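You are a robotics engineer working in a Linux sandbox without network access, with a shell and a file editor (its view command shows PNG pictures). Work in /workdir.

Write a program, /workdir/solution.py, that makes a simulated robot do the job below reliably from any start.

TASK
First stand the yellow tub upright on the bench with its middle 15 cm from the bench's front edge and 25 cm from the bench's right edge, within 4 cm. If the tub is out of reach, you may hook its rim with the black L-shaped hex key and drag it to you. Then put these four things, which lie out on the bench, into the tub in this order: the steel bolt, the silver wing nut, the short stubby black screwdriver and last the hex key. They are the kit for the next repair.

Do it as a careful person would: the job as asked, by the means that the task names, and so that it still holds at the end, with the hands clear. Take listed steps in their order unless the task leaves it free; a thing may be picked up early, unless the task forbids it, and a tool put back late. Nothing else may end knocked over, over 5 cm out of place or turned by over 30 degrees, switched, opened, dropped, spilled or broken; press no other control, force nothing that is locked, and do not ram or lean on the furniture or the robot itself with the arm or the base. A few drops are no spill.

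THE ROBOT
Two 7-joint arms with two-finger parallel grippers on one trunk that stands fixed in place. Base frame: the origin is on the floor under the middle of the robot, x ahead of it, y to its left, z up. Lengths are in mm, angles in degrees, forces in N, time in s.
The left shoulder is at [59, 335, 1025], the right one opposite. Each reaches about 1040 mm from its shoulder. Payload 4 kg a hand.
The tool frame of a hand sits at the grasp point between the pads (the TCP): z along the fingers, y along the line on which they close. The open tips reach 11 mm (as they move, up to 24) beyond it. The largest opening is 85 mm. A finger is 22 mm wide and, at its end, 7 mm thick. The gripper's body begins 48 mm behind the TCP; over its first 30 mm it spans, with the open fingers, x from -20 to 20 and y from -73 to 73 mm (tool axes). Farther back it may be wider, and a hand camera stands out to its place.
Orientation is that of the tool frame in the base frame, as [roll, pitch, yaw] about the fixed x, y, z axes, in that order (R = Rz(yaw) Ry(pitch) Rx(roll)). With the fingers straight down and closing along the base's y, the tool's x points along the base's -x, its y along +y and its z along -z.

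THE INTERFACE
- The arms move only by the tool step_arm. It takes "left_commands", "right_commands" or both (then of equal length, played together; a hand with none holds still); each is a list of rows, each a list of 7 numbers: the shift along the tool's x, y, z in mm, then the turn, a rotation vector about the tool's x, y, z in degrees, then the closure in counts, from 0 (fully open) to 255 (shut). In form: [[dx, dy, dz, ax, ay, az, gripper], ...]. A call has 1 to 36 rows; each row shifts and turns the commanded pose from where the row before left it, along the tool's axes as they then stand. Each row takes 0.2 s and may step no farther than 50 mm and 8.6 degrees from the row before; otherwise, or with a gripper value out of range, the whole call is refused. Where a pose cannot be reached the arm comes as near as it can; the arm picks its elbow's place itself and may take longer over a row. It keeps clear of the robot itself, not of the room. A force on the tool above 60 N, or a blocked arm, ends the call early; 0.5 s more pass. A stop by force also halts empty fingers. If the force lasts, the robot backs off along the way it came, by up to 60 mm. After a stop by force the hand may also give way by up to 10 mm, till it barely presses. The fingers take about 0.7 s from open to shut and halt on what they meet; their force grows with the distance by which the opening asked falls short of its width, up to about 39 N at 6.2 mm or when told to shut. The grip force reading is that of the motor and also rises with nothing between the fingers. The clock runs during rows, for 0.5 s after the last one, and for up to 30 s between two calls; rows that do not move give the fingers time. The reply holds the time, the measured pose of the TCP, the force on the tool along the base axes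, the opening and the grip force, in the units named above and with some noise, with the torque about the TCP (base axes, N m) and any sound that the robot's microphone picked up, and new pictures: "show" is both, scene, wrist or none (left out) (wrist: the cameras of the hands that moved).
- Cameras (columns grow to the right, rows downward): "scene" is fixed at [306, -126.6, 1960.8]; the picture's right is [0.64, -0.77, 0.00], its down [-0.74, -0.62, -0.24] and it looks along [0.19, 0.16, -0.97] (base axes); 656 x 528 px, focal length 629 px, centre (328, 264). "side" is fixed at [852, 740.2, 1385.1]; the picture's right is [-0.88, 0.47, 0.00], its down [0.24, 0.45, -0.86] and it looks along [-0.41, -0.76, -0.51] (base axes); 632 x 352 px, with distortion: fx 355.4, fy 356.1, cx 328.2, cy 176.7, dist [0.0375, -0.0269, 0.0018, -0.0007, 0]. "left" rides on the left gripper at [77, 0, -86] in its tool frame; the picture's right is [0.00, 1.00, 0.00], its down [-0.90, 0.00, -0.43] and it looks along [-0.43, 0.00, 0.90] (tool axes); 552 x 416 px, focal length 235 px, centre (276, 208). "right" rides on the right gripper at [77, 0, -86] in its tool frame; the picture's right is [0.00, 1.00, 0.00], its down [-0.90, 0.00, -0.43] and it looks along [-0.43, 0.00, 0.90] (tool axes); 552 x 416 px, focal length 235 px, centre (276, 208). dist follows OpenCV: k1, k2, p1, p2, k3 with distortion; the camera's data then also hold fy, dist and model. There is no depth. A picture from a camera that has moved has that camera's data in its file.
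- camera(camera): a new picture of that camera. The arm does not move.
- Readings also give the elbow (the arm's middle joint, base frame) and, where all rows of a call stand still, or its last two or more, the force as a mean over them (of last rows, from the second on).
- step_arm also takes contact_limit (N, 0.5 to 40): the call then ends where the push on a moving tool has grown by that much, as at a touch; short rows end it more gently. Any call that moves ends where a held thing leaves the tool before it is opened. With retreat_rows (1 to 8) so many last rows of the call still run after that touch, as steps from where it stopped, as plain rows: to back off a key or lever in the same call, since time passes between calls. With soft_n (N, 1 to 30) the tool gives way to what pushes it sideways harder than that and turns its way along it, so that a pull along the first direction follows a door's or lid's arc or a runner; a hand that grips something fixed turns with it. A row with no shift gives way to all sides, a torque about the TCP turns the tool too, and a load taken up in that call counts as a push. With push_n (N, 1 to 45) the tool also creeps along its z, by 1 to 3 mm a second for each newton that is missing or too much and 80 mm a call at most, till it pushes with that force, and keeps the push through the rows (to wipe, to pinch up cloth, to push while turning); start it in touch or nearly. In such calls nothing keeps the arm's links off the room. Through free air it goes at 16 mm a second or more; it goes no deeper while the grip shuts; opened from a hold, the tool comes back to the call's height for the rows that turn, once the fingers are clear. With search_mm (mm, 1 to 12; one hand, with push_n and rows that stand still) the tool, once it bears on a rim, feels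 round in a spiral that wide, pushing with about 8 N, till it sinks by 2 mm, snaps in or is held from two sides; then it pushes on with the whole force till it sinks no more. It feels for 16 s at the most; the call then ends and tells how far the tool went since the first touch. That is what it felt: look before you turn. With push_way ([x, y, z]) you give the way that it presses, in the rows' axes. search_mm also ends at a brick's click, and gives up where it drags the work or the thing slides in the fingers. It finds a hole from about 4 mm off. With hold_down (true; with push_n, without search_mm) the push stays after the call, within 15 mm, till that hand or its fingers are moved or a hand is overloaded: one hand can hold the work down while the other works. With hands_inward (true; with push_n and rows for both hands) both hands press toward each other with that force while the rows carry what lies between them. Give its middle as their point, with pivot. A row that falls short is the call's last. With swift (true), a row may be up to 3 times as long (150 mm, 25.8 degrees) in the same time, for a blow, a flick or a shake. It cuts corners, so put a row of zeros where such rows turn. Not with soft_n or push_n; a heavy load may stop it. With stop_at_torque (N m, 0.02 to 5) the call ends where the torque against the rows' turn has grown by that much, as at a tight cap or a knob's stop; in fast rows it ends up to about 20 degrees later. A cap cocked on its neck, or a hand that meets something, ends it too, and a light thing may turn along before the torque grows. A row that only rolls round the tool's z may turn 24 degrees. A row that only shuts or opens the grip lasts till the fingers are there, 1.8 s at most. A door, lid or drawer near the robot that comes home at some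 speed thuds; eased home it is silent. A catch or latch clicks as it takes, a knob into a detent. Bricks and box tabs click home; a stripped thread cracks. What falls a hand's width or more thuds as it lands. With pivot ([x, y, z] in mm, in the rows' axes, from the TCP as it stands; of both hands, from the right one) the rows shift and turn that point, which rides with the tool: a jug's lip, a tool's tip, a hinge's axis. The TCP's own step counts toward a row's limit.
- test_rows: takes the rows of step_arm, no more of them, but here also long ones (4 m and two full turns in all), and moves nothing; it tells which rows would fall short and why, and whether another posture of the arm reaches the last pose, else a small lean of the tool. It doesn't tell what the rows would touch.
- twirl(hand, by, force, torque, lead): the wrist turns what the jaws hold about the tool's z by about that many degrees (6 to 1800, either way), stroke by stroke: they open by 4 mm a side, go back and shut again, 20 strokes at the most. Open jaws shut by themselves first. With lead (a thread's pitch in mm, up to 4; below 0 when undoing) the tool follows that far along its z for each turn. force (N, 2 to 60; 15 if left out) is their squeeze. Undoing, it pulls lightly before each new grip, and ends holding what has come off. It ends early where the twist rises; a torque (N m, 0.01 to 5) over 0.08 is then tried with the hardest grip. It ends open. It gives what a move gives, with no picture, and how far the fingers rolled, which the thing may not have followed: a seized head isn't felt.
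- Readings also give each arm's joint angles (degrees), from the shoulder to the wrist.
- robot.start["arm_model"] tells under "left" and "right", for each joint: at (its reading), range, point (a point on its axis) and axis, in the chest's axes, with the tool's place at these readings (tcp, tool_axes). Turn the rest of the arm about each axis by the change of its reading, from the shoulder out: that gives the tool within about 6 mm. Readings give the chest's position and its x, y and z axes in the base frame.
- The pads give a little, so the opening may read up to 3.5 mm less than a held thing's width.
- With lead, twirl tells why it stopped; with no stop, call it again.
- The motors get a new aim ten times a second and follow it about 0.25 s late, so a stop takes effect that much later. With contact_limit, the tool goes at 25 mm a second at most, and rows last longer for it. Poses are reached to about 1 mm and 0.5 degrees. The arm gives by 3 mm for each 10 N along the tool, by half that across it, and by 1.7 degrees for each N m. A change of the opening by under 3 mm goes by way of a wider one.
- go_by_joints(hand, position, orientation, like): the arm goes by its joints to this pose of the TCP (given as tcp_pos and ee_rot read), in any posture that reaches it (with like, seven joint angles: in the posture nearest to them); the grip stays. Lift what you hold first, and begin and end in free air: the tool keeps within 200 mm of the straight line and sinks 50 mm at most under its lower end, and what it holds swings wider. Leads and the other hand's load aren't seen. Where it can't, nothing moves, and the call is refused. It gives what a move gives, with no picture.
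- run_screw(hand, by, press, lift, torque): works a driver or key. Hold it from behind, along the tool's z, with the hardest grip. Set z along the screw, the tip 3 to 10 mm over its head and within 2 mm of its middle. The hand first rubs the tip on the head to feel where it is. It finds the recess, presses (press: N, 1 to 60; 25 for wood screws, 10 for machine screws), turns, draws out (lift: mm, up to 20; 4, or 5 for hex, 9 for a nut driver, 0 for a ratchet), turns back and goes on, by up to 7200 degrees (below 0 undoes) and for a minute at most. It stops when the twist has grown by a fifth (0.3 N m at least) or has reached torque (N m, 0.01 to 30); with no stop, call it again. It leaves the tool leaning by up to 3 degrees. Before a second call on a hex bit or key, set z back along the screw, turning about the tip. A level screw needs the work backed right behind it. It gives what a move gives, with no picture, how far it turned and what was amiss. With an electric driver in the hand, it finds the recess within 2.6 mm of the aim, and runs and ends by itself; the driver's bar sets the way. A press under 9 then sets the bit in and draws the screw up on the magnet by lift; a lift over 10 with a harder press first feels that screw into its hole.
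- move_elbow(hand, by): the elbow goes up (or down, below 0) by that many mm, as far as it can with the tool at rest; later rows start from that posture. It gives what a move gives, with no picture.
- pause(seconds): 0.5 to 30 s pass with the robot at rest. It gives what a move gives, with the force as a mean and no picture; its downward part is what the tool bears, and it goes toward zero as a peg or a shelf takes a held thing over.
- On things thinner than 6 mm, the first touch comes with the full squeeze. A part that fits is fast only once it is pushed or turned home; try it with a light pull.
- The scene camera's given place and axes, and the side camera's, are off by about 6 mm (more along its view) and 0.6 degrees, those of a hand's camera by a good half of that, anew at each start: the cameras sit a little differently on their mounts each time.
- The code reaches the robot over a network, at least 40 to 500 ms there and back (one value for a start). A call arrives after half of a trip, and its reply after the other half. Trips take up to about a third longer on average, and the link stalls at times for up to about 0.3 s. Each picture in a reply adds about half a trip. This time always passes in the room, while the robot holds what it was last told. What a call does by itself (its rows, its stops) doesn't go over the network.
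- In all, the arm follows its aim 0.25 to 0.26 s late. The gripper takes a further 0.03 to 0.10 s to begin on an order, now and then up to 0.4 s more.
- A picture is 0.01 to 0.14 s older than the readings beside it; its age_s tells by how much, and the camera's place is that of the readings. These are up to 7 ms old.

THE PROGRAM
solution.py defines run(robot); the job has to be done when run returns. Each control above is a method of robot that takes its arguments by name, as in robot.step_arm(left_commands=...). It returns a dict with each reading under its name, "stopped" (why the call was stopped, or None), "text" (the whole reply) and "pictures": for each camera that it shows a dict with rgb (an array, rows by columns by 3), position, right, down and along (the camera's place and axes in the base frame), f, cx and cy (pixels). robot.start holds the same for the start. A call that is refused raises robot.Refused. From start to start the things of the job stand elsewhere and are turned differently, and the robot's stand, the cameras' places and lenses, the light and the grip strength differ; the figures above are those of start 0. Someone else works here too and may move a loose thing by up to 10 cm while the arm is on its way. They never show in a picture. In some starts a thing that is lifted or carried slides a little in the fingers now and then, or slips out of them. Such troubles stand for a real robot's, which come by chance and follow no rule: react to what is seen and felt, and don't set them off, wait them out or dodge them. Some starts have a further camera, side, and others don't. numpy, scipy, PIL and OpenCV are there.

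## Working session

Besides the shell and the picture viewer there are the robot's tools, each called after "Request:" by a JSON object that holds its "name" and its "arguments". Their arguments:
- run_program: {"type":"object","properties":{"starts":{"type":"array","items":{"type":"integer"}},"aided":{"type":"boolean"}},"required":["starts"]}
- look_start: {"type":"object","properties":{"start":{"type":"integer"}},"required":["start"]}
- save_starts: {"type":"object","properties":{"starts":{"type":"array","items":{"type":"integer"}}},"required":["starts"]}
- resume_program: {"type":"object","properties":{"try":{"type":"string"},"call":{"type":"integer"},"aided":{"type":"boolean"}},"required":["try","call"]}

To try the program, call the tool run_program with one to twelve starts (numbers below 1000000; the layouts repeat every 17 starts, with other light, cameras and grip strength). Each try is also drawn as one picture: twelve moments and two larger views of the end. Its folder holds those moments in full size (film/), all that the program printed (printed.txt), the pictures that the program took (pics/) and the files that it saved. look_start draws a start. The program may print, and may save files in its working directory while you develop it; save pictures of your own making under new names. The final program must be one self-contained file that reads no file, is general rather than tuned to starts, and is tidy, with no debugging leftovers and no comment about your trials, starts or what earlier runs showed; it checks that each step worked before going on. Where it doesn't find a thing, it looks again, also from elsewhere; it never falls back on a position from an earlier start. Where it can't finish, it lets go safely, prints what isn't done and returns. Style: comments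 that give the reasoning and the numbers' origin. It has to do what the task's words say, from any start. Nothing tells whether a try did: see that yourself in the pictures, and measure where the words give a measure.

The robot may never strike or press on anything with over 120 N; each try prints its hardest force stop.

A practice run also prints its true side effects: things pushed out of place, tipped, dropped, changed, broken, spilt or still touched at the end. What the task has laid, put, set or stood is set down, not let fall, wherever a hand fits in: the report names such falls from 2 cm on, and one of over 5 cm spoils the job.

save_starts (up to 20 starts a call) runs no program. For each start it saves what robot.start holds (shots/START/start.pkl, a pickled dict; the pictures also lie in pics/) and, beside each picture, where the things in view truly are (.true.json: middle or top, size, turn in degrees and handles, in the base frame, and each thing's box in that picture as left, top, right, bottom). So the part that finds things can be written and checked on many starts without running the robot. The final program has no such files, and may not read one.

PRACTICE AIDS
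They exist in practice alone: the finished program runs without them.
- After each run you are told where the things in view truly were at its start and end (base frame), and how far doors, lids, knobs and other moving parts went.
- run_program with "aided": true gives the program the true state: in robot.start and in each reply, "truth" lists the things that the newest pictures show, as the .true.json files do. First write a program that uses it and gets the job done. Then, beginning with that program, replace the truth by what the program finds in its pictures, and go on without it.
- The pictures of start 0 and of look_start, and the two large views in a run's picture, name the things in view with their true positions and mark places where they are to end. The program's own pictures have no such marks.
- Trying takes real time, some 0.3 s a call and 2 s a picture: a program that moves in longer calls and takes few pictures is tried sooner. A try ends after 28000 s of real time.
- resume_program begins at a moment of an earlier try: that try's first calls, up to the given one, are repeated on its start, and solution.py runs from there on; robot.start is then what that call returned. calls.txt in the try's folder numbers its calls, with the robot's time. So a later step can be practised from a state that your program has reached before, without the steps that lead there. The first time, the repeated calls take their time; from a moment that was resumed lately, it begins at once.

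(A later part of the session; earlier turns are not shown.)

```bash
cd /workdir && cat src/a_base.py src/b_bench.py src/c_tub.py
```

```text
"""Stand the yellow tub at its place on the bench and pack the repair kit into it.

Lengths are in mm, angles in degrees, forces in N. Every place comes from the pictures of the run itself; the
constants are the sizes of the robot, the bench and the things, and the limits given with the robot's interface.

The job is a loop: look at the tub, do the first step that is still open, look again. A thing that was moved or
that slipped from the fingers thus only costs another turn of the loop.
"""
import functools
import itertools
from dataclasses import dataclass, replace

import cv2
import numpy as np
from scipy import ndimage, optimize
from scipy.spatial.transform import Rotation

BENCH_Z = 800.0  # the bench top above the floor; "height" below means above the bench top
GOAL = (150, 250)  # the tub's middle from the front edge and from the right edge, as the task gives it
GOAL_SLACK = 30  # the task allows 40; the rest covers errors in finding the edges and the tub


class Unfinished(Exception):
    """The job cannot be carried further."""


class Setback(Exception):
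    """A step went wrong; the job goes on from a fresh look."""


# ---------------------------------------------------------------------------------------------- geometry

def unit(angle):
    return np.array([np.cos(np.radians(angle)), np.sin(np.radians(angle))])


def heading(vector):
    return float(np.degrees(np.arctan2(vector[1], vector[0])))


def wrap(angle):
    return (angle + 180) % 360 - 180


def distance(a, b):
    return float(np.hypot(a[0] - b[0], a[1] - b[1]))


def lattice(xs, ys):
    """All pairs (x, y), as an array with a row for each y and a column for each x."""
    return np.stack(np.meshgrid(xs, ys), -1).astype(float)


def box(xs, ys, zs):
    """All triples (x, y, z) as a list: the corners of a box if two values are given for each."""
    return np.array(list(itertools.product(xs, ys, zs)), float)


def at_z(points, z):
    points = np.asarray(points, float)
    return np.concatenate([points, np.broadcast_to(z, points.shape[:-1])[..., None]], -1)


@dataclass(frozen=True)
class Frame:
    """A place and a turn on the bench. With flip -1 its y is mirrored, for a thing on its other side."""
    x: float
    y: float
    yaw: float = 0.0
    flip: int = 1

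    @property
    def xy(self):
        return np.array([self.x, self.y], float)

    @property
    def axes(self):
        return np.array([unit(self.yaw), self.flip * unit(self.yaw + 90)])

    def to_base(self, points):
        """Points of this frame in the base frame; a third coordinate is passed on."""
        out = np.array(points, float)
        out[..., :2] = out[..., :2] @ self.axes + self.xy
        return out

    def to_local(self, points):
        out = np.array(points, float)
        out[..., :2] = (out[..., :2] - self.xy) @ self.axes.T
        return out


def stroke_gap(stroke, points):
    """The distance of points from a round-ended stroke (x0, y0, x1, y1, width, ...), below 0 inside it."""
    start, end = np.array(stroke[:2], float), np.array(stroke[2:4], float)
    share = np.clip((points - start) @ (end - start) / max(np.sum((end - start) ** 2), 1e-9), 0, 1)
    return np.linalg.norm(points - start - share[..., None] * (end - start), axis=-1) - stroke[4] / 2


def hull_gap(corners, points):
    """How far points lie outside the convex outline of some corners, below 0 inside it."""
    start = corners[cv2.convexHull(corners.astype(np.float32), returnPoints=False).ravel()]
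    edge = np.roll(start, -1, 0) - start
    outward = edge[:, ::-1] * (1, -1) / np.linalg.norm(edge, axis=1, keepdims=True)
    return (points @ outward.T - (start * outward).sum(1)).max(-1)


# ---------------------------------------------------------------------------------------------- pictures

def disc(radius):
    size = 2 * int(round(radius)) + 1
    return cv2.getStructuringElement(cv2.MORPH_ELLIPSE, (size, size))


def grow(mask, radius):
    return cv2.dilate(mask.astype(np.uint8), disc(radius)) > 0


def shrink(mask, radius):
    return cv2.erode(mask.astype(np.uint8), disc(radius)) > 0


def blur(image, sigma):
    return cv2.GaussianBlur(image.astype(np.float32), (0, 0), sigma)


class View:
    """A picture with its camera. `covers` are boxes round those parts of the robot that are in the picture."""

    def __init__(self, picture, covers=(), offset=(0, 0, 0)):
        self.rgb = np.asarray(picture["rgb"], np.float32)
        self.axes = np.array([picture["right"], picture["down"], picture["along"]], float)
        self.eye = np.array(picture["position"], float) + np.asarray(offset) @ self.axes
        self.focal = picture["f"]
        self.centre = np.array([picture["cx"], picture["cy"]]) - 0.5  # OpenCV counts from a pixel's middle
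        self.clear = np.ones(self.rgb.shape[:2], np.uint8)
        for corners in covers:
            cv2.fillConvexPoly(self.clear, cv2.convexHull(self.pixels(corners).round().astype(np.int32)), 0)
        # Differences of the logarithm do not depend on the light's strength; the 8 tames the grain in black.
        self.log_grey = np.log(self.rgb.mean(2) + 8)
        # The tub has far less blue than green, under any colour cast, and its green is about 0.8 of its red.
        red, green, blue = np.moveaxis(blur(self.rgb, 0.7), 2, 0)
        self.yellow = (blue < 0.7 * green - 6) & (green > 0.62 * red) & (green < 1.05 * red) & (self.clear > 0)

    def pixels(self, points):
        seen = (np.asarray(points, float) - self.eye) @ self.axes.T
        return self.focal * seen[..., :2] / np.maximum(seen[..., 2:], 1.0) + self.centre

    def on_plane(self, pixels, z):
        rays = at_z((np.asarray(pixels, float) - self.centre) / self.focal, 1.0) @ self.axes
        return self.eye + rays * (z - self.eye[2]) / np.minimum(rays[..., 2:], -0.05)

    def sample(self, image, points):
        """What an image of this view's size shows at a 2-D array of points in the base frame."""
        return cv2.remap(image.astype(np.float32), self.pixels(points).astype(np.float32), None, cv2.INTER_LINEAR)

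    def shows(self, points):
        return self.sample(self.clear, points) > 0.99


# ---------------------------------------------------------------------------------------------- the bench
# The bench's frame has its origin at the front right corner, x into the bench and y along the front edge.

TRUNK_PLATE = box((-130, 180), (-485, 485), (660, 780))  # the plate under the arms has edges like a bench's


def edge_marks(view, frame, xs, ys):
    """How clearly (0 to 1) an edge runs along a frame's y, and along its x, at each point of a lattice."""
    points = at_z(frame.to_base(lattice(xs, ys)), BENCH_Z)
    seen = shrink(view.shows(points), 3)
    slope_y, slope_x = np.abs(np.gradient(blur(view.sample(view.log_grey, points), 0.8)))
    marks = []
    for across, along, window in ((slope_x, slope_y, (1, 5)), (slope_y, slope_x, (5, 1))):
        # Only the crest of a slope counts, so soft shadows leave no mark. Bench and floor are so alike that
        # a crest of 1.5 % must count in full.
        crest = (across - ndimage.minimum_filter(across, window)) * (across >= ndimage.maximum_filter(across, window))
        marks.append(np.clip((crest - 2 * along) / 0.015, 0, 1) * seen)
    return ndimage.maximum_filter1d(marks[0], 3, 1), ndimage.maximum_filter1d(marks[1], 3, 0)


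def guess_corners(view, tub):
    """Up to four likely bench frames, the best first: two long edges at right angles with the tub inside."""
    def mean_ahead(marks, length, axis):
        return ndimage.uniform_filter1d(marks, length // step, axis, mode="constant", origin=-(length // step // 2))

    step = 5
    xs, ys = np.arange(-760, 400, step), np.arange(-600, 900, step)
    guesses = []
    for yaw in np.arange(-60, 60.1, 1.0):
        frame = Frame(*tub, yaw)
        front, right = edge_marks(view, frame, xs, ys)
        between_robot_and_tub = (xs > frame.to_local([0, 0])[0] + 100) & (xs < -50)
        score = mean_ahead(front, 800, 0) * mean_ahead(right, 450, 1) * between_robot_and_tub * (ys < 0)[:, None]
        peaks = np.argwhere((score == ndimage.maximum_filter(score, 9)) & (score > 0.4 * score.max()))
        guesses += [(score[i, j], Frame(*frame.to_base([xs[j], ys[i]]), yaw)) for i, j in peaks]
    kept = []
    for _, frame in sorted(guesses, key=lambda guess: -guess[0]):
        if len(kept) < 4 and all(distance(frame.xy, other.xy) > 35 for other in kept):
            kept.append(frame)
    return kept


def refine_corner(views, guess):
    """The bench frame that hand views show near a guess, and the length seen of its less clear edge.

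    The scene camera's error puts a guess up to 30 mm and 1.5 degrees off. An edge that is not at the bench's
    height lies elsewhere in each view, and so finds no support here.
    """
    step = 2
    xs, ys = np.arange(-40, 480, step), np.arange(-40, 750, step)
    near = slice(0, 80 // step)
    fits = []
    for turn in np.arange(-2.5, 2.6, 0.25):
        frame = replace(guess, yaw=guess.yaw + turn)
        marks = [edge_marks(view, frame, xs, ys) for view in views]
        front = ndimage.gaussian_filter1d(np.mean([m[0][:, near].sum(0) for m in marks], 0), 0.7) * step
        right = ndimage.gaussian_filter1d(np.mean([m[1][near].sum(1) for m in marks], 0), 0.7) * step
        corner = Frame(*frame.to_base([xs[front.argmax()], ys[right.argmax()]]), frame.yaw)
        fits.append((front.max() + right.max(), corner, min(front.max(), right.max())))
    return max(fits, key=lambda fit: fit[0])[1:]


# ---------------------------------------------------------------------------------------------- the tub
# The tub's frame has its origin at the middle and x toward the end with the notch and the label.

TUB_OUTSIDE = np.array([78.5, 49.0])  # half sizes at the rim
TUB_INSIDE = np.array([75.0, 46.0])
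TUB_HEIGHT, TUB_FLOOR = 70.0, 3.5
NOTCH_HALF_WIDTH, NOTCH_HEIGHT = 37.0, 40.0
LEDGE = 7.0  # it stands out from the inside of the wall opposite the notch
TUB_CORNERS = np.vstack([box((-78.5, 78.5), (-49, 49), [BENCH_Z + TUB_HEIGHT]), box((-76, 76), (-47, 47), [BENCH_Z])])
TUB_CELLS = lattice(np.arange(-80, 81), np.arange(-50, 51))  # the 1 mm lattice on which its contents are kept


def tub_blob(view):
    """The largest yellow area, with the pieces that things in front of it cut off; None if there is none."""
    count, labels, stats, _ = cv2.connectedComponentsWithStats(grow(view.yellow, 2).astype(np.uint8))
    areas = stats[1:, cv2.CC_STAT_AREA]
    if count < 2 or areas.max() < 300:  # the whole tub covers 1000 px or more even for the scene camera
        return None
    return view.yellow & np.isin(labels, 1 + np.flatnonzero(areas > 0.2 * areas.max()))


def tub_outline(view):
    """The pixels on the tub's outline, without its dents (notch, contents) and the cuts by fingers or border."""
    blob = tub_blob(view)
    if blob is None:
        return np.empty((0, 2))
    contour = np.vstack(cv2.findContours(blob.astype(np.uint8), cv2.RETR_EXTERNAL, cv2.CHAIN_APPROX_NONE)[0])[:, 0]
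    uncut = ndimage.binary_erosion(view.clear, iterations=3)[contour[:, 1], contour[:, 0]]
    contour = contour.astype(float)
    return contour[uncut & (hull_gap(contour, contour) > -2.5)]


def overshoot(view, outline, tub):
    """By how many mm each pixel of an outline lies outside that of an upright tub in this frame."""
    pixel = ((tub.x, tub.y, BENCH_Z + TUB_HEIGHT) - view.eye) @ view.axes[2] / view.focal
    return (hull_gap(view.pixels(tub.to_base(TUB_CORNERS)), outline) + 0.5) * pixel  # pixel middles lie inside


def fit_tub(view):
    """The frame of an upright tub that best explains the yellow outline, but for half a turn, and the misfit."""
    outline = tub_outline(view)
    if len(outline) < 40:
        return None, np.inf
    middle = view.on_plane((outline.min(0) + outline.max(0)) / 2, BENCH_Z + TUB_HEIGHT / 2)
    fits = [optimize.least_squares(lambda pose: overshoot(view, outline, Frame(*pose)), [*middle[:2], yaw],
                                   loss="soft_l1") for yaw in range(0, 180, 30)]
    best = min(fits, key=lambda fit: fit.cost)
    return Frame(*best.x), np.percentile(np.abs(best.fun), 75)


def tub_has_moved(view, tub, slack):
    """Whether yellow shows where the tub cannot be. What hides a part of it cannot cause that."""
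    outline = tub_outline(view)
    return len(outline) >= 40 and np.percentile(overshoot(view, outline, tub), 90) > slack


def with_notch_ahead(view, tub):
    """Of the two end walls in a view from above, the one with less yellow in its upper part has the notch."""
    wall = box([77.5], np.arange(-30, 31, 3), BENCH_Z + np.arange(NOTCH_HEIGHT + 5, TUB_HEIGHT - 2, 2))[None]
    ahead, behind = (view.sample(view.yellow, tub.to_base(wall * (end, 1, 1))).mean() for end in (1, -1))
    return tub if ahead < behind else replace(tub, yaw=wrap(tub.yaw + 180))


def tub_contents(view, tub):
    """The cells of the tub's floor that are covered, from a view straight down into it."""
    red, _, blue = np.moveaxis(blur(view.sample(view.rgb, at_z(tub.to_base(TUB_CELLS), BENCH_Z + 12)), 0.7), 2, 0)
    floor = (np.abs(TUB_CELLS) < TUB_INSIDE - 1).all(-1)
    # A shadow keeps the yellow's share of blue, while steel and black plastic have far more of it.
    blueness = (blue + 1) / (red + 1)
    foreign = (blueness > np.percentile(blueness[floor], 35) + 0.2) | (red < 0.17 * np.percentile(red[floor], 65))
    return grow(shrink(foreign & floor, 1), 1)
```

```bash
cd /workdir && cat src/d_things.py src/f_relief.py
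```

```text
# ---------------------------------------------------------------------------------------------- the things

@dataclass(frozen=True)
class Grip:
    """A way to hold a thing. `angle` is that of the fingers' flat sides; they close across it."""
    x: float
    y: float
    angle: float
    width: float  # of the thing between the pads
    cost: float = 0.0
    slack: float = 2.0  # of that width: the pads give, and round things settle between them


@dataclass(frozen=True)
class Kind:
    """A thing as it lies on the bench, in its own frame. All sizes are measured in close top views of it."""
    name: str
    body: tuple  # strokes (x0, y0, x1, y1, width, height of the underside)
    looks: tuple  # strokes (x0, y0, x1, y1, width, log of the brightness against the bench), painted in order
    plane: float  # the height at which it looks like that from all sides
    filters: tuple  # ways to compare it with a picture, which must all agree; see detail
    step: float  # of the lattice on which it is sought: a quarter of its finest telling feature
    sure: float  # likeness that the thing exceeds in a close look, and that nothing else on the bench comes near
    grips: tuple
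    tips: tuple  # the fingertips' best height while they grip, and the greatest at which they still get hold
    area: float  # mm2 of the tub's floor that it newly covers at the least
    home: tuple  # where in the tub it is drawn to, so that room is left for what follows; y either way
    turns: int = 360  # the turn after which it looks the same again
    flips: tuple = (1,)
    toppled: tuple = ()  # other ways in which it can lie


@dataclass(frozen=True)
class Lead:
    """What may be a thing."""
    likeness: float
    kind: Kind
    frame: Frame

    @property
    def margin(self):
        return self.likeness - self.kind.sure


# A bright thread between dark flanks. A black lead passes for one flank, so the thread must also match by itself.
# The head is too faint to tell the ends apart, so both count as wide.
BOLT = Kind("bolt", body=((-24, 0, 24, 0, 10, 0), (-24, -4, -24, 4, 10, 0), (24, -4, 24, 4, 10, 0)),
            looks=((-19, 0, 19, 0, 21, -0.4), (-23, 0, 23, 0, 6, 0.35)),
            plane=10, filters=((-0.7, 5, 0.6), (0, 5, 0)), step=1.5, sure=0.62,
            grips=(Grip(0, 0, 0, 10), Grip(0, 0, 90, 57, 8, 4)), tips=(1.5, 5), area=250, home=(75, 0), turns=180)
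# After a fall the nut often lies on its side, as a V. Its faces then mirror lamps or shade, so only the strength
# of the contrast counts. It turns between the pads till it bears on its hub or on its wings.
TOPPLED_NUT = Kind("wing nut", body=((-3, 4, 3, 4, 12, 0), (-15, -6, -7, 2, 8, 0), (15, -6, 7, 2, 8, 0)),
                   looks=((-14, -5, -6, 4, 15, -0.25), (14, -5, 6, 4, 15, -0.25), (-3, 7, 3, 7, 17, -0.3),
                          (-15, -6, -7, 2, 6, 0.2), (15, -6, 7, 2, 6, 0.2), (-3, 4, 3, 4, 7, 0.05)),
                   plane=5, filters=((-1.5, 2, 1, 2), (-1.5, 4, 0, 3)), step=1.5, sure=0.71,
                   grips=(Grip(0, 1, 0, 13, 0, 6), Grip(0, -5, 90, 37, 12, 4)), tips=(1, 3), area=100, home=(75, 0))
# A black hole in a bright ring. The wings are too thin to count here; see wing_direction.
NUT = replace(TOPPLED_NUT, body=((0, 0, 0, 0, 14, 0), (-17, 0, 17, 0, 4, 5)),
              looks=((0, 0, 0, 0, 26, -0.2), (0, 0, 0, 0, 19, -0.4), (0, 0, 0, 0, 12.5, 0.2), (0, 0, 0, 0, 6.5, -1.4)),
              plane=10, filters=((-1.5, 4, 1),), step=1, sure=0.57,
              grips=(Grip(0, 0, 0, 12.5, 0, 4), Grip(0, 0, 90, 38, 8, 4)), tips=(1.5, 5), turns=1,
              toppled=(TOPPLED_NUT,))
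# It is taken by the shaft, because with the handle between them the fingers would not reach the tub's floor.
# It may lie level, with the shaft 16 mm high, or rest on its tip; the fingers go low enough for both.
SCREWDRIVER = Kind("screwdriver", body=((-32, 0, -26, 0, 34, 0), (-20, 0, -9, 0, 26, 3), (0, 0, 43, 0, 6, 3)),
                   looks=((-38, -7, -18, -7, 21, -0.85), (-38, 7, -18, 7, 21, -0.85), (-38, 0, -8, 0, 26, -0.8),
                          (1, -8, 1, 8, 10, -0.7), (-40, 0, 0, 0, 17, -0.6), (10, 0, 30, 0, 14, -0.25),
                          (9, 0, 29, 0, 4, 0.15), (33, 0, 42, 0, 6, -1.2)),
                   plane=16, filters=((-1.5, 4, 0.3), (-1.5, 4, 1)), step=1.5, sure=0.55,
                   grips=(Grip(19, 0, 0, 6), Grip(-28, 0, 0, 35, 6, 4)), tips=(3, 7), area=600, home=(-75, 46))
# Its centre of mass is beside x = 12 of the long leg. Being 7 mm flat, it needs the tips right on the bench.
KEY_LEGS = ((-53, 0, 43, 0, 7.5), (43, 0, 50, 3, 7.5), (50, 3, 53, 10, 7.5), (53, 10, 53, 35, 7.5))
KEY = Kind("hex key", body=tuple(leg + (0,) for leg in KEY_LEGS), looks=tuple(leg + (-1.5,) for leg in KEY_LEGS),
           plane=5, filters=((-1.5, 4, 1),), step=2, sure=0.65,
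           grips=(Grip(14, 0, 0, 8.5), Grip(-8, 0, 0, 8.5, 4), Grip(53, 27, 90, 8.5, 8)), tips=(0, 1),
           area=150, home=(0, 0), flips=(1, -1))
KIT = (BOLT, NUT, SCREWDRIVER, KEY)
DOUBT = 0.06  # a likeness this far short of sure is still more than other things reach


def body_gap(kind, points):
    return np.min([stroke_gap(stroke, points) for stroke in kind.body], 0)


def underside(kind):
    """Points (x, y, z) 3 mm apart under a thing that lies on the bench, out to its outline or just beyond."""
    points = lattice(np.arange(-60, 61, 3), np.arange(-42, 43, 3)).reshape(-1, 2)
    return np.vstack([at_z(points[stroke_gap(stroke, points) < 2], BENCH_Z + stroke[5]) for stroke in kind.body])


class Patch:
    """A square top view of the bench. `shade` is the log of the brightness against the bare bench around."""

    def __init__(self, view, bench, centre, half, height, step):
        self.step = step
        span = np.arange(-half, half + step / 2, step)
        self.points = lattice(centre[0] + span, centre[1] + span)
        points = at_z(self.points, BENCH_Z + height)
        on_bench = (bench.to_local(view.on_plane(view.pixels(points), BENCH_Z))[..., :2] > 8).all(-1)
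        self.usable = view.shows(points) & on_bench & ~self.tub_in(view, points)
        rgb, grey = view.sample(view.rgb, points), view.sample(view.log_grey, points)
        colour = np.log(rgb + 25) - np.log(rgb + 25).mean(2, keepdims=True)
        if self.usable.any():
            grey -= np.median(grey[self.usable])
            colour -= np.median(colour[self.usable], 0)
        # The bare bench is the median over 84 mm, of which even the screwdriver fills only a quarter.
        coarse = cv2.resize(grey * self.usable, None, fx=step / 4, fy=step / 4, interpolation=cv2.INTER_AREA)
        level = cv2.medianBlur(np.clip(coarse * 80 + 128, 0, 255).astype(np.uint8), 21).astype(np.float32)
        shade = (grey - (cv2.resize(level, grey.shape) - 128) / 80) * self.usable
        # Bright areas wider than any of the steel things are mirror images of the lamps.
        glare = grow(shrink(shade > 0.13, 6 / step), 10 / step)
        self.shade = np.clip(shade, -1.5, np.where(glare, 0, 0.5)).astype(np.float32)
        self.tint = np.maximum(np.linalg.norm(blur(colour, 1), axis=2) - 0.12, 0) * self.usable

    @staticmethod
    def tub_in(view, points):
        """Where the tub, with its label and contents, hides the points."""
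        blob = tub_blob(view)
        hidden = np.zeros(view.clear.shape, np.uint8)
        if blob is not None:
            cv2.fillConvexPoly(hidden, cv2.convexHull(np.argwhere(blob)[:, ::-1].astype(np.int32)), 1)
        return view.sample(grow(hidden, 3), points) > 0


def detail(shade, usable, step, darkest, sigma, share, spread=0):
    """A shade, cut off at `darkest`, less a share of all in it that is broader than `sigma`.

    With a `spread` only the strength of the detail is kept, smoothed by that much, and not its sign.
    """
    shade = np.maximum(shade, darkest)
    fine = (shade - share * blur(shade, sigma / step) / np.maximum(blur(usable, sigma / step), 0.2)) * usable
    return blur(np.abs(fine), spread / step) if spread else fine


@functools.lru_cache(maxsize=None)
def template(kind, yaw, flip, step, way):
    """A thing's looks on a lattice, filtered like the picture, and the area in which nothing else should be."""
    margin = 14  # wide enough to take in the lead behind a plug
    size = max(np.hypot(*stroke[i:i + 2]) + stroke[4] / 2 + margin for stroke in kind.looks for i in (0, 2)) // step
    span = np.arange(-size, size + 1) * step
    points = Frame(0, 0, yaw, flip).to_local(lattice(span, span))
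    shade, near = np.zeros(points.shape[:2]), np.zeros(points.shape[:2], bool)
    for stroke in kind.looks:
        gap = stroke_gap(stroke, points)
        shade += (stroke[5] - shade) * np.clip(0.5 - gap / step, 0, 1)
        near |= gap < margin
    return detail(blur(shade, 1), np.ones_like(shade), step, *way) * near, near.astype(np.float32)


def likeness(patch, kind, yaws, flips):
    """For each point of a patch: how like the thing it is there (1 at most), and with which yaw and flip."""
    def correlate(image, kernel):
        return cv2.filter2D(image, -1, kernel, borderType=cv2.BORDER_CONSTANT)

    usable = patch.usable.astype(np.float32)
    details = [detail(patch.shade, usable, patch.step, *way) for way in kind.filters]
    energies = [(seen ** 2 + 4 * patch.tint ** 2).astype(np.float32) for seen in details]  # no thing has a colour
    middle_shows = shrink(usable, 3 / patch.step)
    best, turn = np.full(usable.shape, -1.0), np.zeros((*usable.shape, 2))
    for yaw, flip in itertools.product(yaws, flips):
        score = middle_shows
        for way, seen, energy in zip(kind.filters, details, energies):
            shade, near = template(kind, round(yaw) % 360, flip, patch.step, way)
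            # Hidden parts are only partly excused, else any sliver at the rim of the view would match.
            expected = 0.7 * correlate(usable, shade ** 2) + 0.3 * np.sum(shade ** 2)
            match = 2 * correlate(seen, shade) / (correlate(energy, near) + expected)
            score = score * np.maximum(match, 0) ** (1 / len(details))
        turn[score > best] = yaw, flip
        best = np.maximum(best, score)
    return best, turn


def sightings(view, bench, kind, centre, half, count=1, like=None):
    """The best leads within `half` of a centre; with `like`, on a finer lattice and turned about like that frame."""
    step = kind.step if like is None else 1
    patch = Patch(view, bench, centre, half + 70, kind.plane, step)  # 70 is more than half of any thing
    if like is None:
        score, turn = likeness(patch, kind, range(0, kind.turns, 6), kind.flips)
    else:
        score, turn = likeness(patch, kind, like.yaw + np.arange(-6, 7, 1.5) * (kind.turns > 1), [like.flip])
    score[np.abs(patch.points - centre[:2]).max(-1) > half] = -1
    found = []
    for _ in range(count):
        peak = np.unravel_index(score.argmax(), score.shape)
        found.append(Lead(float(score[peak]), kind, Frame(*patch.points[peak], turn[peak][0], int(turn[peak][1]))))
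        score[np.linalg.norm(patch.points - patch.points[peak], axis=-1) < 40] = -1
    return found


def leads_in(view, bench, kind, centre, half, count):
    """The leads to a thing in all the ways in which it can lie."""
    return [lead for way in (kind, *kind.toppled) for lead in sightings(view, bench, way, centre, half, count)]


def wing_direction(view, nut):
    """The yaw of the nut's wings. Their thin edges hardly show, but each ends in a glint, about 18 mm high."""
    radii = np.arange(12, 19.1, 0.5)
    wing = at_z(lattice(radii, (-3, 0, 3)), BENCH_Z + np.interp(radii, (6, 17), (11, 19)))

    def glint(yaw):
        left, middle, right = view.sample(view.log_grey, replace(nut, yaw=yaw).to_base(wing))
        return np.maximum(middle - np.maximum(left, right), 0).mean() + 0.002

    return max(range(0, 180, 3), key=lambda yaw: glint(yaw) * glint(yaw + 180))


# ---------------------------------------------------------------------------------------------- what is in the way
# Heights above the bench top are kept in cells of 2 mm. One picture cannot tell a height, so each thing is given
# that of the tallest thing of its breadth on this bench.

MAP = lattice(np.arange(-200, 1200, 2), np.arange(-1000, 1000, 2))
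HEIGHT_BY_BREADTH = ((0, 18), (18, 34), (44, 105))  # bolt, screwdriver and fan
DRAWERS = 600  # from the front edge; they hang over the bench from 620 on


def cells(points):
    """The numbers of the map's cells under points."""
    column, row = np.moveaxis(np.rint((np.asarray(points)[..., :2] - MAP[0, 0]) / 2).astype(int), -1, 0)
    return row * MAP.shape[1] + column


def heights_of(mask, step):
    return np.max([grow(shrink(mask, breadth / 2 / step), (breadth / 2 + 2) / step) * np.float32(height)
                   for breadth, height in HEIGHT_BY_BREADTH], 0)


def note_clutter(clutter, view, bench, centre, half):
    """Enters into a map what a view shows round a centre, the tub excepted."""
    patch = Patch(view, bench, np.round(centre / 2) * 2, half // 2 * 2, 6, 2)
    # Stains and shadows are soft and at most 45 % darker than the bench, while things are sharp, dark or coloured.
    thin_dark = cv2.morphologyEx(patch.shade, cv2.MORPH_BLACKHAT, disc(3))
    thin_bright = cv2.morphologyEx(patch.shade, cv2.MORPH_TOPHAT, disc(3))
    seen = shrink(patch.usable, 4)
    foreign = ((thin_dark > 0.3) | (thin_bright > 0.3) | (patch.shade < -0.6) | (patch.tint > 0.1)) & seen
    foreign = shrink(grow(foreign, 3), 3)  # highlights leave holes
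    labels, _ = ndimage.label(foreign)
    foreign &= np.bincount(labels.ravel())[labels] > 20  # specks are marks in the bench top; the nut has 50 cells
    clutter.put(cells(patch.points[seen]), heights_of(foreign, 2)[seen], mode="clip")


def without(clutter, kind, thing):
    """A map with a thing taken out, and with it its deep shadow, which adjoins it and is up to 16 mm wide."""
    near = np.abs(MAP - thing.xy).max(-1) < 90
    gap = np.full(clutter.shape, np.inf)
    gap[near] = body_gap(kind, thing.to_local(MAP[near]))
    labels, _ = ndimage.label((gap < 16) & (clutter > 0) | (gap < 2))
    return clutter * (labels != labels.take(cells(thing.xy)))


def with_tub(clutter, tub, contents):
    """A map with the tub in it. Its walls are drawn 3 mm thicker each way, for the errors of camera and arm."""
    near = np.abs(MAP - tub.xy).max(-1) < 100
    points = tub.to_local(MAP[near])
    column, row = np.clip(np.rint(points - TUB_CELLS[0, 0]), 0, np.array(contents.shape[::-1]) - 1).astype(int).T
    floor = TUB_FLOOR + heights_of(contents, 1)[row, column]
    notch = (points[:, 0] > 0) & (np.abs(points[:, 1]) < NOTCH_HALF_WIDTH - 3)
    inside = (np.abs(points) < TUB_INSIDE - 3).all(1) & (points[:, 0] > LEDGE + 3 - TUB_INSIDE[0])
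    tub_heights = np.where(inside, floor, np.where(notch, NOTCH_HEIGHT, TUB_HEIGHT))
    heights = clutter.copy()
    heights[near] = np.where((np.abs(points) < TUB_OUTSIDE + 3).all(1), tub_heights, clutter[near])
    return heights


def lowest_z(heights, places, yaw, offsets):
    """How far down the TCP can go at each place before one of the points that ride with it meets something."""
    offsets = Frame(0, 0, yaw).to_base(offsets)
    under = cells(np.atleast_2d(places))[:, None] + cells(offsets + (*MAP[0, 0], 0))
    return BENCH_Z + (heights.take(under, mode="clip") - offsets[:, 2].astype(np.float32)).max(1)
```

```bash
cd /workdir && cat src/e_hand.py
```

```text
# ---------------------------------------------------------------------------------------------- the hands

SHOULDERS = {"left": np.array([59, 335, 1025.0]), "right": np.array([59, -335, 1025.0])}
UPPER_ARM, FOREARM, WRIST_TO_TCP = 420.8, 314.3, 309.5  # between the joints of the robot's arm model
CAMERA = np.array([77, 0, -86.0])  # in the tool frame
FINGERS_DOWN = Rotation.from_euler("x", 180, degrees=True)
OPEN = 85
LET_GO = 9  # by how much the fingers open to let a thing go
TRAVEL_Z = BENCH_Z + 135  # the tips then pass over the tallest thing on the bench, a fan of 102 mm
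SWING_Z = TRAVEL_Z + 60  # a move by joints may sink by 50 mm
TOUCH = 3  # N, some five times the force reading's noise


@dataclass(frozen=True)
class Pose:
    """A pose of the TCP. With the fingers down, `yaw` points to the camera's side; `tilt` leans the fingers
    that way and `roll` to the left of it."""
    x: float
    y: float
    z: float
    yaw: float
    tilt: float = 0.0
    roll: float = 0.0

    @property
    def position(self):
        return np.array([self.x, self.y, self.z], float)

    @property
    def rotation(self):
        return Rotation.from_euler("ZXY", [self.yaw, self.roll, -self.tilt], degrees=True) * FINGERS_DOWN

    @property
    def frame(self):
        return Frame(self.x, self.y, self.yaw)

    def to_base(self, points):
        return self.rotation.apply(np.array(points, float)) + self.position

    def leaning(self, points):
        """Points of the tool frame as offsets from the TCP, leaning as in this pose but at yaw 0."""
        return Pose(0, 0, 0, 0, self.tilt, self.roll).to_base(points)

    def with_point_at(self, point, place):
        """The same orientation, shifted so that a point of the tool frame comes to a place."""
        return Pose(*(np.asarray(place, float) - self.rotation.apply(np.array(point, float))),
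                    self.yaw, self.tilt, self.roll)

    def at(self, z):
        return replace(self, z=z)


def twist(side, pose):
    """The yaw against the direction from the shoulder, which is about what the last joint has to turn."""
    return wrap(pose.yaw - heading(pose.position - SHOULDERS[side]))


def in_reach(side, pose):
    """Whether an arm can take a pose, and also come down into it from the travelling height."""
    fingers = pose.rotation.apply([0, 0, 1.0])
    for z in (pose.z, max(pose.z, TRAVEL_Z)):
        wrist = pose.at(z).position - WRIST_TO_TCP * fingers - SHOULDERS[side]
        span = np.linalg.norm(wrist)
        # The elbow's range allows 228 to 735 mm; the last joint turns 175 degrees either way, the one before 117.
        if not 250 < span < 720 or abs(twist(side, pose)) > 140:
            return False
        bend = np.arccos((span ** 2 + FOREARM ** 2 - UPPER_ARM ** 2) / (2 * span * FOREARM))
        slope = np.arcsin(wrist[2] / span) - bend
        if np.array([*unit(heading(wrist)) * np.cos(slope), np.sin(slope)]) @ fingers < np.cos(np.radians(110)):
            return False
    return True


def strain(side, pose):
    """A cost that keeps the arm away from the ends of its range: about 4 at either of them."""
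    return (twist(side, pose) / 70) ** 2 + (distance(pose.position, SHOULDERS[side]) / 400) ** 2


def tip_reach(width):
    """How far the fingertips stand beyond the TCP. They swing on an arc, from 24 mm when shut to 11 when open."""
    return float(np.interp(width, (0, 20, 32, 50, 65, 75, 85), (24, 24, 23.3, 21.3, 18, 15, 11)))


def pad_box(width, side, margin=0.0):
    """The corners of a finger's end (22 by 7.5 by 37 mm) in the tool frame."""
    tip = tip_reach(width)
    return box((-11 - margin, 11 + margin), side * (width / 2 + np.array([-margin, 7.5 + 3 * margin])),
               (tip - 37, tip + margin))


def finger_covers(width):
    """Boxes that hide the bench from the hand's camera: the two fingers' ends and all that is behind them."""
    tip = tip_reach(width)
    return [pad_box(width, -1, 2), pad_box(width, 1, 2), box((-90, 20), (-200, 200), (tip - 80, tip - 36))]


@functools.lru_cache(maxsize=None)
def hand_points(width):
    """Points in the tool frame on every part of the hand that can meet something on the way down."""
    # A finger's outer side, as measured in pictures: how far out from the pad it is at which distance from the tip.
    out, back = (0, 7.5, 7.6, 16.5, 24.5, 31.5, 36.5, 41.5, 46.5, 52), (0, 0, 37, 41, 44, 49, 56, 62, 67, 80)
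    tip, points = tip_reach(width), []
    for step in np.arange(0, len(out) - 0.9, 1 / 3):
        y, z = np.interp(step, range(len(out)), out), np.interp(step, range(len(out)), back)
        thick = 11 if z < 37 else 18
        points.append(box(np.linspace(-thick, thick, 7), np.array([-1, 1]) * min(width / 2 + y, 73), [tip - z]))
    points.append(box(np.linspace(-20, 20, 7), np.linspace(-40, 40, 13), [-48]))  # the gripper's body
    points.append(box(np.linspace(-45, 95, 20), np.linspace(-45, 45, 13), [-72]))  # the wrist and the camera
    return np.vstack(points)


def camera_offset(view, brightest, pose):
    """By how much a hand's camera sits off its given place (along its own axes), or None if that is not clear.

    The open fingers are at a known place, and at about the distance at which things are grasped. In the
    brightest value that each pixel has had they stand dark against whatever was behind them.
    """
    drawn, found = [], []
    for side in (-1, 1):
        corners = view.pixels(pose.to_base(pad_box(OPEN, side) - (2, 0, 1.5)))  # less its rounded edges
        model = np.ones(brightest.shape, np.float32)
        cv2.fillConvexPoly(model, cv2.convexHull((corners * 16).round().astype(np.int32)), 0, shift=4)
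        tip = pose.to_base([0, side * OPEN / 2, tip_reach(OPEN)])
        column, row = view.pixels(tip).round().astype(int)
        fit = cv2.matchTemplate(brightest[row - 42:row + 46, column - 34:column + 35],  # 20 px are 10 mm
                                blur(model, 1)[row - 22:row + 26, column - 14:column + 15], cv2.TM_CCOEFF_NORMED)
        _, score, _, peak = cv2.minMaxLoc(cv2.resize(fit, None, fx=5, fy=5, interpolation=cv2.INTER_CUBIC))
        if score < 0.85:
            return None
        drawn.append(view.pixels(tip) - view.centre)
        found.append(drawn[-1] + (np.array(peak) - 2) / 5 - 20)
    depth = (tip - view.eye) @ view.axes[2]
    true_depth = depth * (drawn[1][0] - drawn[0][0]) / (found[1][0] - found[0][0])
    return np.array([*(np.mean(drawn, 0) * depth - np.mean(found, 0) * true_depth) / view.focal, depth - true_depth])


@dataclass(frozen=True, eq=False)
class Load:
    """What a hand holds. It stays as level as it lay, so the hand's lean is that of the grasp throughout."""
    width: float  # between the pads
    slack: float
    points: np.ndarray  # under it, as offsets from the TCP at yaw 0
    rest_z: float  # of the TCP, when the load lies on the bench

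    @classmethod
    def of(cls, points, grasp, grip):
        return cls(grip.width, grip.slack, grasp.frame.to_local(points) - (0, 0, grasp.z), grasp.z)


class Hand:
    def __init__(self, robot, side):
        self.robot, self.side = robot, side
        self.mirror = -1 if side == "left" else 1  # the sense in which joints 1 and 7 turn the hand
        self.reading = robot.start
        self.closure = 0
        self.load = None
        self.parked = False
        self.brightest, self.offset = 0, np.zeros(3)
        self.calibrate(robot.start["pictures"][side])

    @property
    def width(self):
        return self.reading[f"{self.side}_gripper_width"]

    @property
    def joints(self):
        return self.reading[f"{self.side}_joint angles"]

    @property
    def pose(self):
        rotation = Rotation.from_euler("xyz", self.reading[f"{self.side}_ee_rot"], degrees=True)
        yaw, roll, tilt = (rotation * FINGERS_DOWN).as_euler("ZXY", degrees=True)
        return Pose(*self.reading[f"{self.side}_tcp_pos"], yaw, -tilt, roll)

    def calibrate(self, picture):
        if self.width > OPEN - 1:
            grey = np.asarray(picture["rgb"], np.float32).mean(2)
            self.brightest = np.maximum(self.brightest, np.minimum(grey / np.median(grey[:len(grey) // 2]), 1))
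            offset = camera_offset(View(picture), self.brightest, self.pose)
            self.offset = self.offset if offset is None else offset

    def look(self):
        picture = self.robot.camera(camera=self.side)["pictures"][self.side]
        self.calibrate(picture)
        return View(picture, [self.pose.to_base(cover) for cover in finger_covers(self.width)], self.offset)

    def play(self, rows, **options):
        """Runs rows in calls of 36 at most, and tells whether something stopped them."""
        for first in range(0, len(rows), 36):
            commands = [[*map(float, row), self.closure] for row in rows[first:first + 36]]
            self.reading = self.robot.step_arm(**{f"{self.side}_commands": commands}, **options)
            if self.load and self.width < self.load.width / 2:
                self.load = None
                raise Setback("the load slipped out of the fingers")
            if self.reading["stopped"]:
                return True
        return False

    def open_to(self, width):
        """Sets the opening; the table gives the closure counts at which these openings were read."""
        closure = int(np.interp(width, (0, 11.2, 21.1, 42.6, 64.5, OPEN), (255, 220, 192, 128, 64, 0)))
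        if closure != self.closure:
            self.closure, self.load = closure, None
            self.play([np.zeros(6)] * 3)

    def grip(self, load):
        """Shuts the fingers. The width at which they halt tells whether they have what they were meant to."""
        opening = self.width
        self.open_to(0)
        if abs(self.width - load.width) > load.slack:
            found = self.width
            self.open_to(opening)
            raise Setback(f"the fingers halted at {found} mm instead of {load.width} mm")
        self.load = load

    def between(self, start, end, step, level):
        """Poses from after `start` up to `end`, no more than `step` mm and 7.5 degrees apart.

        With `level` the lean turns with the hand, as a load needs it; else it keeps its way in the room, for reach.
        """
        turn_from = twist(self.side, start)
        if abs(turn_from) > 120 and turn_from * self.mirror * self.joints[6] < 0 and start == self.pose:
            turn_from -= 360 * np.sign(turn_from)  # near half a turn, the joint tells which way it is wound
        # The yaw changes so that the last joint does not pass its end, even if that is the longer way round.
        swing = wrap(heading(end.position - SHOULDERS[self.side]) - heading(start.position - SHOULDERS[self.side]))
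        turn = swing + twist(self.side, end) - turn_from
        leans = np.array([(start.tilt, start.roll), (end.tilt, end.roll)])
        if not level:
            leans = np.array([Frame(0, 0, pose.yaw).to_base(lean) for pose, lean in zip((start, end), leans)])
        angle = np.hypot(turn, np.linalg.norm(leans[1] - leans[0]))
        count = int(max(np.linalg.norm(end.position - start.position) / step, angle / 7.5)) + 1
        poses = []
        for share in np.linspace(0, 1, count + 1)[1:]:
            yaw, lean = start.yaw + share * turn, leans[0] + share * (leans[1] - leans[0])
            lean = lean if level else Frame(0, 0, yaw).to_local(lean)
            poses.append(Pose(*(start.position + share * (end.position - start.position)), yaw, *lean))
        return poses

    def move(self, waypoints, step=40, **options):
        """Goes through waypoints in straight lines, and tells whether something stopped it."""
        self.parked = False
        rows, last = [], self.pose
        for waypoint in waypoints:
            for pose in self.between(last, waypoint, step, level=self.load is not None):
                back = last.rotation.inv()
                rows.append([*back.apply(pose.position - last.position), *(back * pose.rotation).as_rotvec(True)])
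                last = pose
        return self.play(rows + [np.zeros(6)] * (0 if options else 2), **options)

    def miss(self, goal):
        """How far the hand is from a pose, in mm or in degrees, whichever is more."""
        turn = np.degrees((self.pose.rotation.inv() * goal.rotation).magnitude())
        return max(np.linalg.norm(self.pose.position - goal.position), turn)

    def move_freely(self, waypoints, step=40):
        if self.move(waypoints, step):
            raise Setback(f"the {self.side} arm was stopped ({self.reading['stopped']})")

    def settle(self, goal):
        """Rows count from the commanded pose, not from the measured one, which leaves a few mm after a long way.
        Short moves take them out."""
        for tolerance in (1.2, 2.5):
            if tolerance < self.miss(goal) < 15:
                self.move_freely([goal])
        if self.miss(goal) > 5:
            raise Setback(f"the {self.side} arm did not reach its pose")

    def unwind(self, goal):
        """Goes to above a pose by joints, into the posture with the elbow straight up."""
        self.move_freely([self.pose.at(max(self.pose.z, SWING_Z))])
        goal = goal.at(max(goal.z, SWING_Z))
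        first, last = heading(goal.position - SHOULDERS[self.side]), twist(self.side, goal)
        try:
            self.reading = self.robot.go_by_joints(
                hand=self.side, position=goal.position.tolist(), orientation=goal.rotation.as_euler("xyz", True).tolist(),
                like=[self.mirror * first, 30, 0, 80, 0, 70, self.mirror * last])
        except self.robot.Refused as refusal:
            raise Setback(f"the {self.side} arm could not be unwound") from refusal

    def travel(self, goal):
        """Takes the empty hand to a pose at travelling height or above."""
        self.withdraw()
        self.move_freely([goal])
        # Over many rows joints 1 and 3 wind up against each other, till one of them is at its end.
        if abs(self.joints[2]) > 60 or self.miss(goal) > 15:
            self.unwind(goal)
            self.move_freely([goal])
        self.settle(goal)

    def lower(self, goal):
        """Goes down until the pose is reached or something is touched, and tells how far above it the hand is."""
        self.move([goal], contact_limit=TOUCH)
        return self.pose.z - goal.z

    def withdraw(self):
        """Goes straight up, slowly, so that nothing close to the fingers is flicked away."""
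        if self.pose.z < TRAVEL_Z - 5:
            self.move([self.pose.at(TRAVEL_Z)], step=15)

    def carry(self, way):
        self.move_freely(way[:1], step=12)
        self.move_freely(way[1:], step=25)
        self.settle(way[-1])

    def set_down(self, release, highest=np.inf):
        """Lowers the load until it is borne, and lets go unless the TCP is then still above `highest`."""
        # A load that has sagged in the fingers touches early, and a second push turns it back.
        if self.lower(release.at(release.z - 3)) > 13:
            self.lower(release.at(release.z - 3))
        if self.pose.z > highest:
            raise Setback("the load met something before it was low enough")
        self.open_to(max(self.width + LET_GO, 14))
        self.withdraw()

    def let_go(self):
        """Frees and raises the hand. A load that is still held is lowered until it is borne."""
        if self.load:
            self.set_down(self.pose.at(self.load.rest_z))
        if self.width < 5:
            self.open_to(14)
        self.withdraw()

    def park(self):
        """Out to the side, clear of the other arm and of the scene camera's view."""
        if not self.parked:
            self.travel(Pose(320, -620 * self.mirror, 1050, -47 * self.mirror))
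            self.parked = True
```

```bash
cd /workdir && cat src/g_plans.py
```

```text
# ---------------------------------------------------------------------------------------------- plans
# Costs are roughly in mm of height from which a thing would be let go, so that they can be added.

TUB_GRIPS = ([Grip(x, y, 0, 3, abs(x) / 25) for x in range(-50, 51, 25) for y in (-47.5, 47.5)]
             + [Grip(x, y, 90, 3, 4) for x in (-77, 77) for y in (-20, 0, 20)])
TUB_OPENING = 36
HIGHEST_RELEASE = 40  # of a thing's underside: on top of the screwdriver, and no higher than the notch


@dataclass(frozen=True, eq=False)
class Plan:
    cost: float
    hand: Hand
    grasp: Pose
    opening: float
    load: Load
    release: Pose = None  # the lowest that the hand may go; it stops sooner where its load is borne
    highest: float = np.inf  # if the TCP is stopped above this, the load is not where it should be


def viewpoint(side, target, span):
    """The least strained pose that shows a point from a distance, with its cost; None if it is out of reach.

    The point is seen 12 degrees off the fingers' direction, where it is in the middle of what they leave free.
    """
    sight = CAMERA + span * np.array([-np.sin(np.radians(12)), 0, np.cos(np.radians(12))])
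    options = []
    for turn, tilt in itertools.product((0, -60, 60, -120, 120), (12, 0, 20, 28, 36, 44, 52)):
        pose = Pose(0, 0, 0, heading(target - SHOULDERS[side]) + turn, tilt).with_point_at(sight, target)
        pose = pose.at(max(pose.z, TRAVEL_Z))
        if in_reach(side, pose):
            options.append((strain(side, pose) + abs(tilt - 12) / 4, pose))
    return min(options, key=lambda option: option[0], default=None)


def can_carry(hand, start, end):
    return all(in_reach(hand.side, pose) for pose in hand.between(start, end, 40, level=True))


def tub_grasps(hands, tub, heights):
    """Ways to pinch a wall of the tub, the best first. Leaning within the wall's plane adds up to 240 mm of reach."""
    bottom = tub.to_base(box(np.linspace(-79, 79, 21), np.linspace(-49, 49, 13), [BENCH_Z]))
    plans = []
    for hand, grip, turn, tilt in itertools.product(hands, TUB_GRIPS, (0, 180), range(-50, 51, 10)):
        top = NOTCH_HEIGHT if grip.x > TUB_INSIDE[0] else TUB_HEIGHT
        # The tips go 30 mm under the rim. A tub that slips while it is lifted over something then leaves the
        # fingers, which ends the move, and is not dragged on.
        aim = (*tub.to_base([grip.x, grip.y]), BENCH_Z + top - 12)
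        pose = Pose(0, 0, 0, tub.yaw + grip.angle + turn, tilt).with_point_at((0, 0, tip_reach(0) - 18), aim)
        if in_reach(hand.side, pose):
            free_z = lowest_z(heights, pose.position, pose.yaw, pose.leaning(hand_points(TUB_OPENING)))[0] + 3
            short = max(free_z - pose.z, 0)
            if short < 8:
                pose = pose.at(pose.z + short)
                cost = grip.cost + abs(tilt) / 8 + short / 2 + strain(hand.side, pose)
                plans.append(Plan(cost, hand, pose, TUB_OPENING, Load.of(bottom, pose, grip)))
    return sorted(plans, key=lambda plan: plan.cost)


def tub_places(bench, clutter, things):
    """For each turn of the tub its best free place at the goal, as (cost, frame).

    The task leaves the turn free. It is used, with up to 20 mm of the tolerance, to leave the fingers room round
    the `things` (points) that are still to be picked up: 65 mm, which is half of the hand's breadth at the rim.
    """
    footprint = box(np.linspace(-85, 85, 43), np.linspace(-55, 55, 28), [0])
    shifts = lattice(np.arange(-20, 21, 5), np.arange(-20, 21, 5)).reshape(-1, 2)
    shifts = shifts[np.linalg.norm(shifts, axis=1) <= 20]
    middles = bench.to_base(GOAL + shifts)
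    places = []
    for yaw in bench.yaw + np.arange(0, 360, 10):
        free = lowest_z(clutter, middles, yaw, footprint) <= BENCH_Z
        beyond = np.abs(Frame(0, 0, yaw).to_local(things[:, :2] - middles[:, None])) - TUB_OUTSIDE
        room = np.linalg.norm(np.maximum(beyond, 0), axis=-1).min(1, initial=65)
        costs = np.where(free, np.linalg.norm(shifts, axis=1) / 5 + (65 - room) / 2, np.inf)
        if free.any():
            places.append((costs.min(), Frame(*middles[costs.argmin()], yaw)))
    return places


def plan_tub(grasps, tub, places):
    """The best pair of grasp and place that one hand can join; None if there is none."""
    plans = []
    for plan, (cost, place) in itertools.product(grasps[:30], places):
        x, y = place.to_base(tub.to_local(plan.grasp.frame.xy))
        release = replace(plan.grasp, x=x, y=y, yaw=plan.grasp.yaw + place.yaw - tub.yaw)
        cost += plan.cost + strain(plan.hand.side, release) + abs(wrap(place.yaw - tub.yaw)) / 90
        plans.append(replace(plan, cost=cost, release=release))
    plans.sort(key=lambda plan: plan.cost)
    return next((plan for plan in plans if can_carry(plan.hand, plan.grasp, plan.release)), None)


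def thing_grasps(hands, kind, thing, heights):
    """Ways to take a thing from the bench without touching anything else, the best first."""
    points = thing.to_base(underside(kind))
    leans = itertools.product((0, -12, 12, -25, 25, -38, 38), (0, -12, 12))
    plans = []
    for hand, grip, turn, (tilt, roll) in itertools.product(hands, kind.grips, (0, 180), list(leans)):
        # A tilted pad has only one corner down at the thing, so the aim shifts toward that corner.
        pose = Pose(0, 0, 0, thing.yaw + thing.flip * grip.angle + turn, tilt, roll)
        pose = pose.with_point_at((-0.18 * tilt, 0, tip_reach(grip.width)), (*thing.to_base([grip.x, grip.y]), 0))
        pads = np.vstack([pad_box(grip.width, side) for side in (-1, 1)])
        pose = pose.at(BENCH_Z + kind.tips[0] - pose.leaning(pads)[:, 2].min())
        upper_pad = kind.tips[0] + (grip.width + 7.5) * abs(np.sin(np.radians(roll)))
        if upper_pad > kind.tips[1] or not in_reach(hand.side, pose):
            continue
        for spare, tightness in ((20, 0), (11, 5)):
            opening = grip.width + spare
            swept = box(np.linspace(-11, 11, 7), np.linspace(-opening / 2, opening / 2, 9), [tip_reach(opening)])
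            offsets = pose.leaning(np.vstack([hand_points(opening), swept]))
            short = max(lowest_z(heights, pose.position, pose.yaw, offsets)[0] - pose.z, 0)
            if upper_pad + short <= kind.tips[1]:
                grasp = pose.at(pose.z + short)
                cost = grip.cost + tightness + abs(tilt) / 3 + abs(roll) / 2 + strain(hand.side, pose)
                plans.append(Plan(cost, hand, grasp, opening, Load.of(points, grasp, grip)))
                break
    return sorted(plans, key=lambda plan: plan.cost)


def with_release(plan, kind, tub, heights):
    """The plan completed by the place and turn at which the thing gets lowest into the tub, if there is any."""
    places = MAP[::2, ::2][np.abs(MAP[::2, ::2] - tub.xy).max(-1) < 90]
    places = places[(np.abs(tub.to_local(places)) < TUB_INSIDE - 8).all(1)]
    hand = plan.grasp.leaning(hand_points(plan.load.width + LET_GO))
    options = []
    for yaw in tub.yaw + np.arange(0, 360, 10):
        load_z = lowest_z(heights, places, yaw, plan.load.points)
        fits = load_z < plan.load.rest_z + HIGHEST_RELEASE
        if fits.any():
            hand_z = np.maximum(lowest_z(heights, places[fits], yaw, hand), plan.load.rest_z + TUB_FLOOR)
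            height = np.maximum(load_z[fits], hand_z) - plan.load.rest_z
            x, y = tub.to_local(places[fits] + Frame(0, 0, yaw).to_base(plan.load.points[:, :2].mean(0))).T
            costs = np.maximum(height / 2, height - 9) + np.hypot(x - kind.home[0], np.abs(y) - kind.home[1]) / 5
            best = costs.argmin()
            release = Pose(*places[fits][best], hand_z[best], yaw, plan.grasp.tilt, plan.grasp.roll)
            if height[best] < HIGHEST_RELEASE:
                # The 15 mm allow for a load that sags; the rim and the notch would stop it higher.
                options.append(replace(plan, cost=plan.cost + costs[best] + strain(plan.hand.side, release),
                                       release=release, highest=plan.load.rest_z + height[best] + 15))
    options.sort(key=lambda option: option.cost)
    return next((option for option in options if can_carry(plan.hand, plan.grasp, option.release)),
                replace(plan, cost=plan.cost + 1000))


def carrying_way(hand, goal, bench, heights, lift, clearance):
    """Waypoints that take a hand's load to above a pose: at least `lift` over the bench, `clearance` over things.

    What slips should not fall far, nor on anything, so the way bends round things where it can and keeps low.
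    It never sinks, which would press a load that has slid in the fingers on the bench.
    """
    start, rest_z = hand.pose, hand.load.rest_z
    heights = cv2.dilate(heights, disc(6))  # the arm cuts corners by up to 12 mm
    offsets = np.vstack([hand.load.points, start.leaning(hand_points(hand.load.width))])
    goal = goal.at(start.z)
    straight = hand.between(start, goal, 18, level=True)
    middle = straight[len(straight) // 2]
    ways = []
    for dx, dy in itertools.product(range(-180, 181, 45), repeat=2):
        via = replace(middle, x=middle.x + dx, y=middle.y + dy)
        if (dx or dy) and not (bench.to_local(via.frame.xy).min() > 80 and in_reach(hand.side, via)):
            continue
        way = [start, *hand.between(start, via, 18, level=True), *hand.between(via, goal, 18, level=True)]
        needed = np.array([lowest_z(heights, pose.position, pose.yaw, offsets)[0] for pose in way]) - rest_z
        lifts = np.maximum.accumulate(np.where(needed > 4, needed + clearance, lift))
        lifts = np.append(lifts[1:], lifts[-1])  # it rises one waypoint ahead
        lengths = np.array([distance(a.position, b.position) for a, b in zip(way, way[1:])])
        ways.append((lengths @ (lifts[1:] + 10), [pose.at(rest_z + up) for pose, up in zip(way, lifts)]))
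    ways = [way for _, way in sorted(ways, key=lambda way: way[0])]
    return next((way for way in ways if all(in_reach(hand.side, pose) for pose in way)), ways[0])


def free_spot(hand, bench, heights):
    """A pose that lays a hand's load on the bench with room all round, as near to the goal as that allows."""
    start, goal = hand.pose, bench.to_base(GOAL)
    spots = bench.to_base(lattice(np.arange(80, 400, 15), np.arange(80, 700, 15))).reshape(-1, 2)
    spots = sorted((spot for spot in spots if distance(spot, goal) > 190), key=lambda spot: distance(spot, goal))
    for room in (50, 20):
        roomy = cv2.dilate(heights, disc(room / 2))
        for spot in spots:
            yaw = heading(spot - SHOULDERS[hand.side][:2]) + twist(hand.side, start)
            pose = Pose(*spot, hand.load.rest_z, yaw, start.tilt, start.roll)
            if lowest_z(roomy, spot, yaw, hand.load.points)[0] < pose.z + 1 and can_carry(hand, start, pose):
                return pose
    return start.at(hand.load.rest_z)
```

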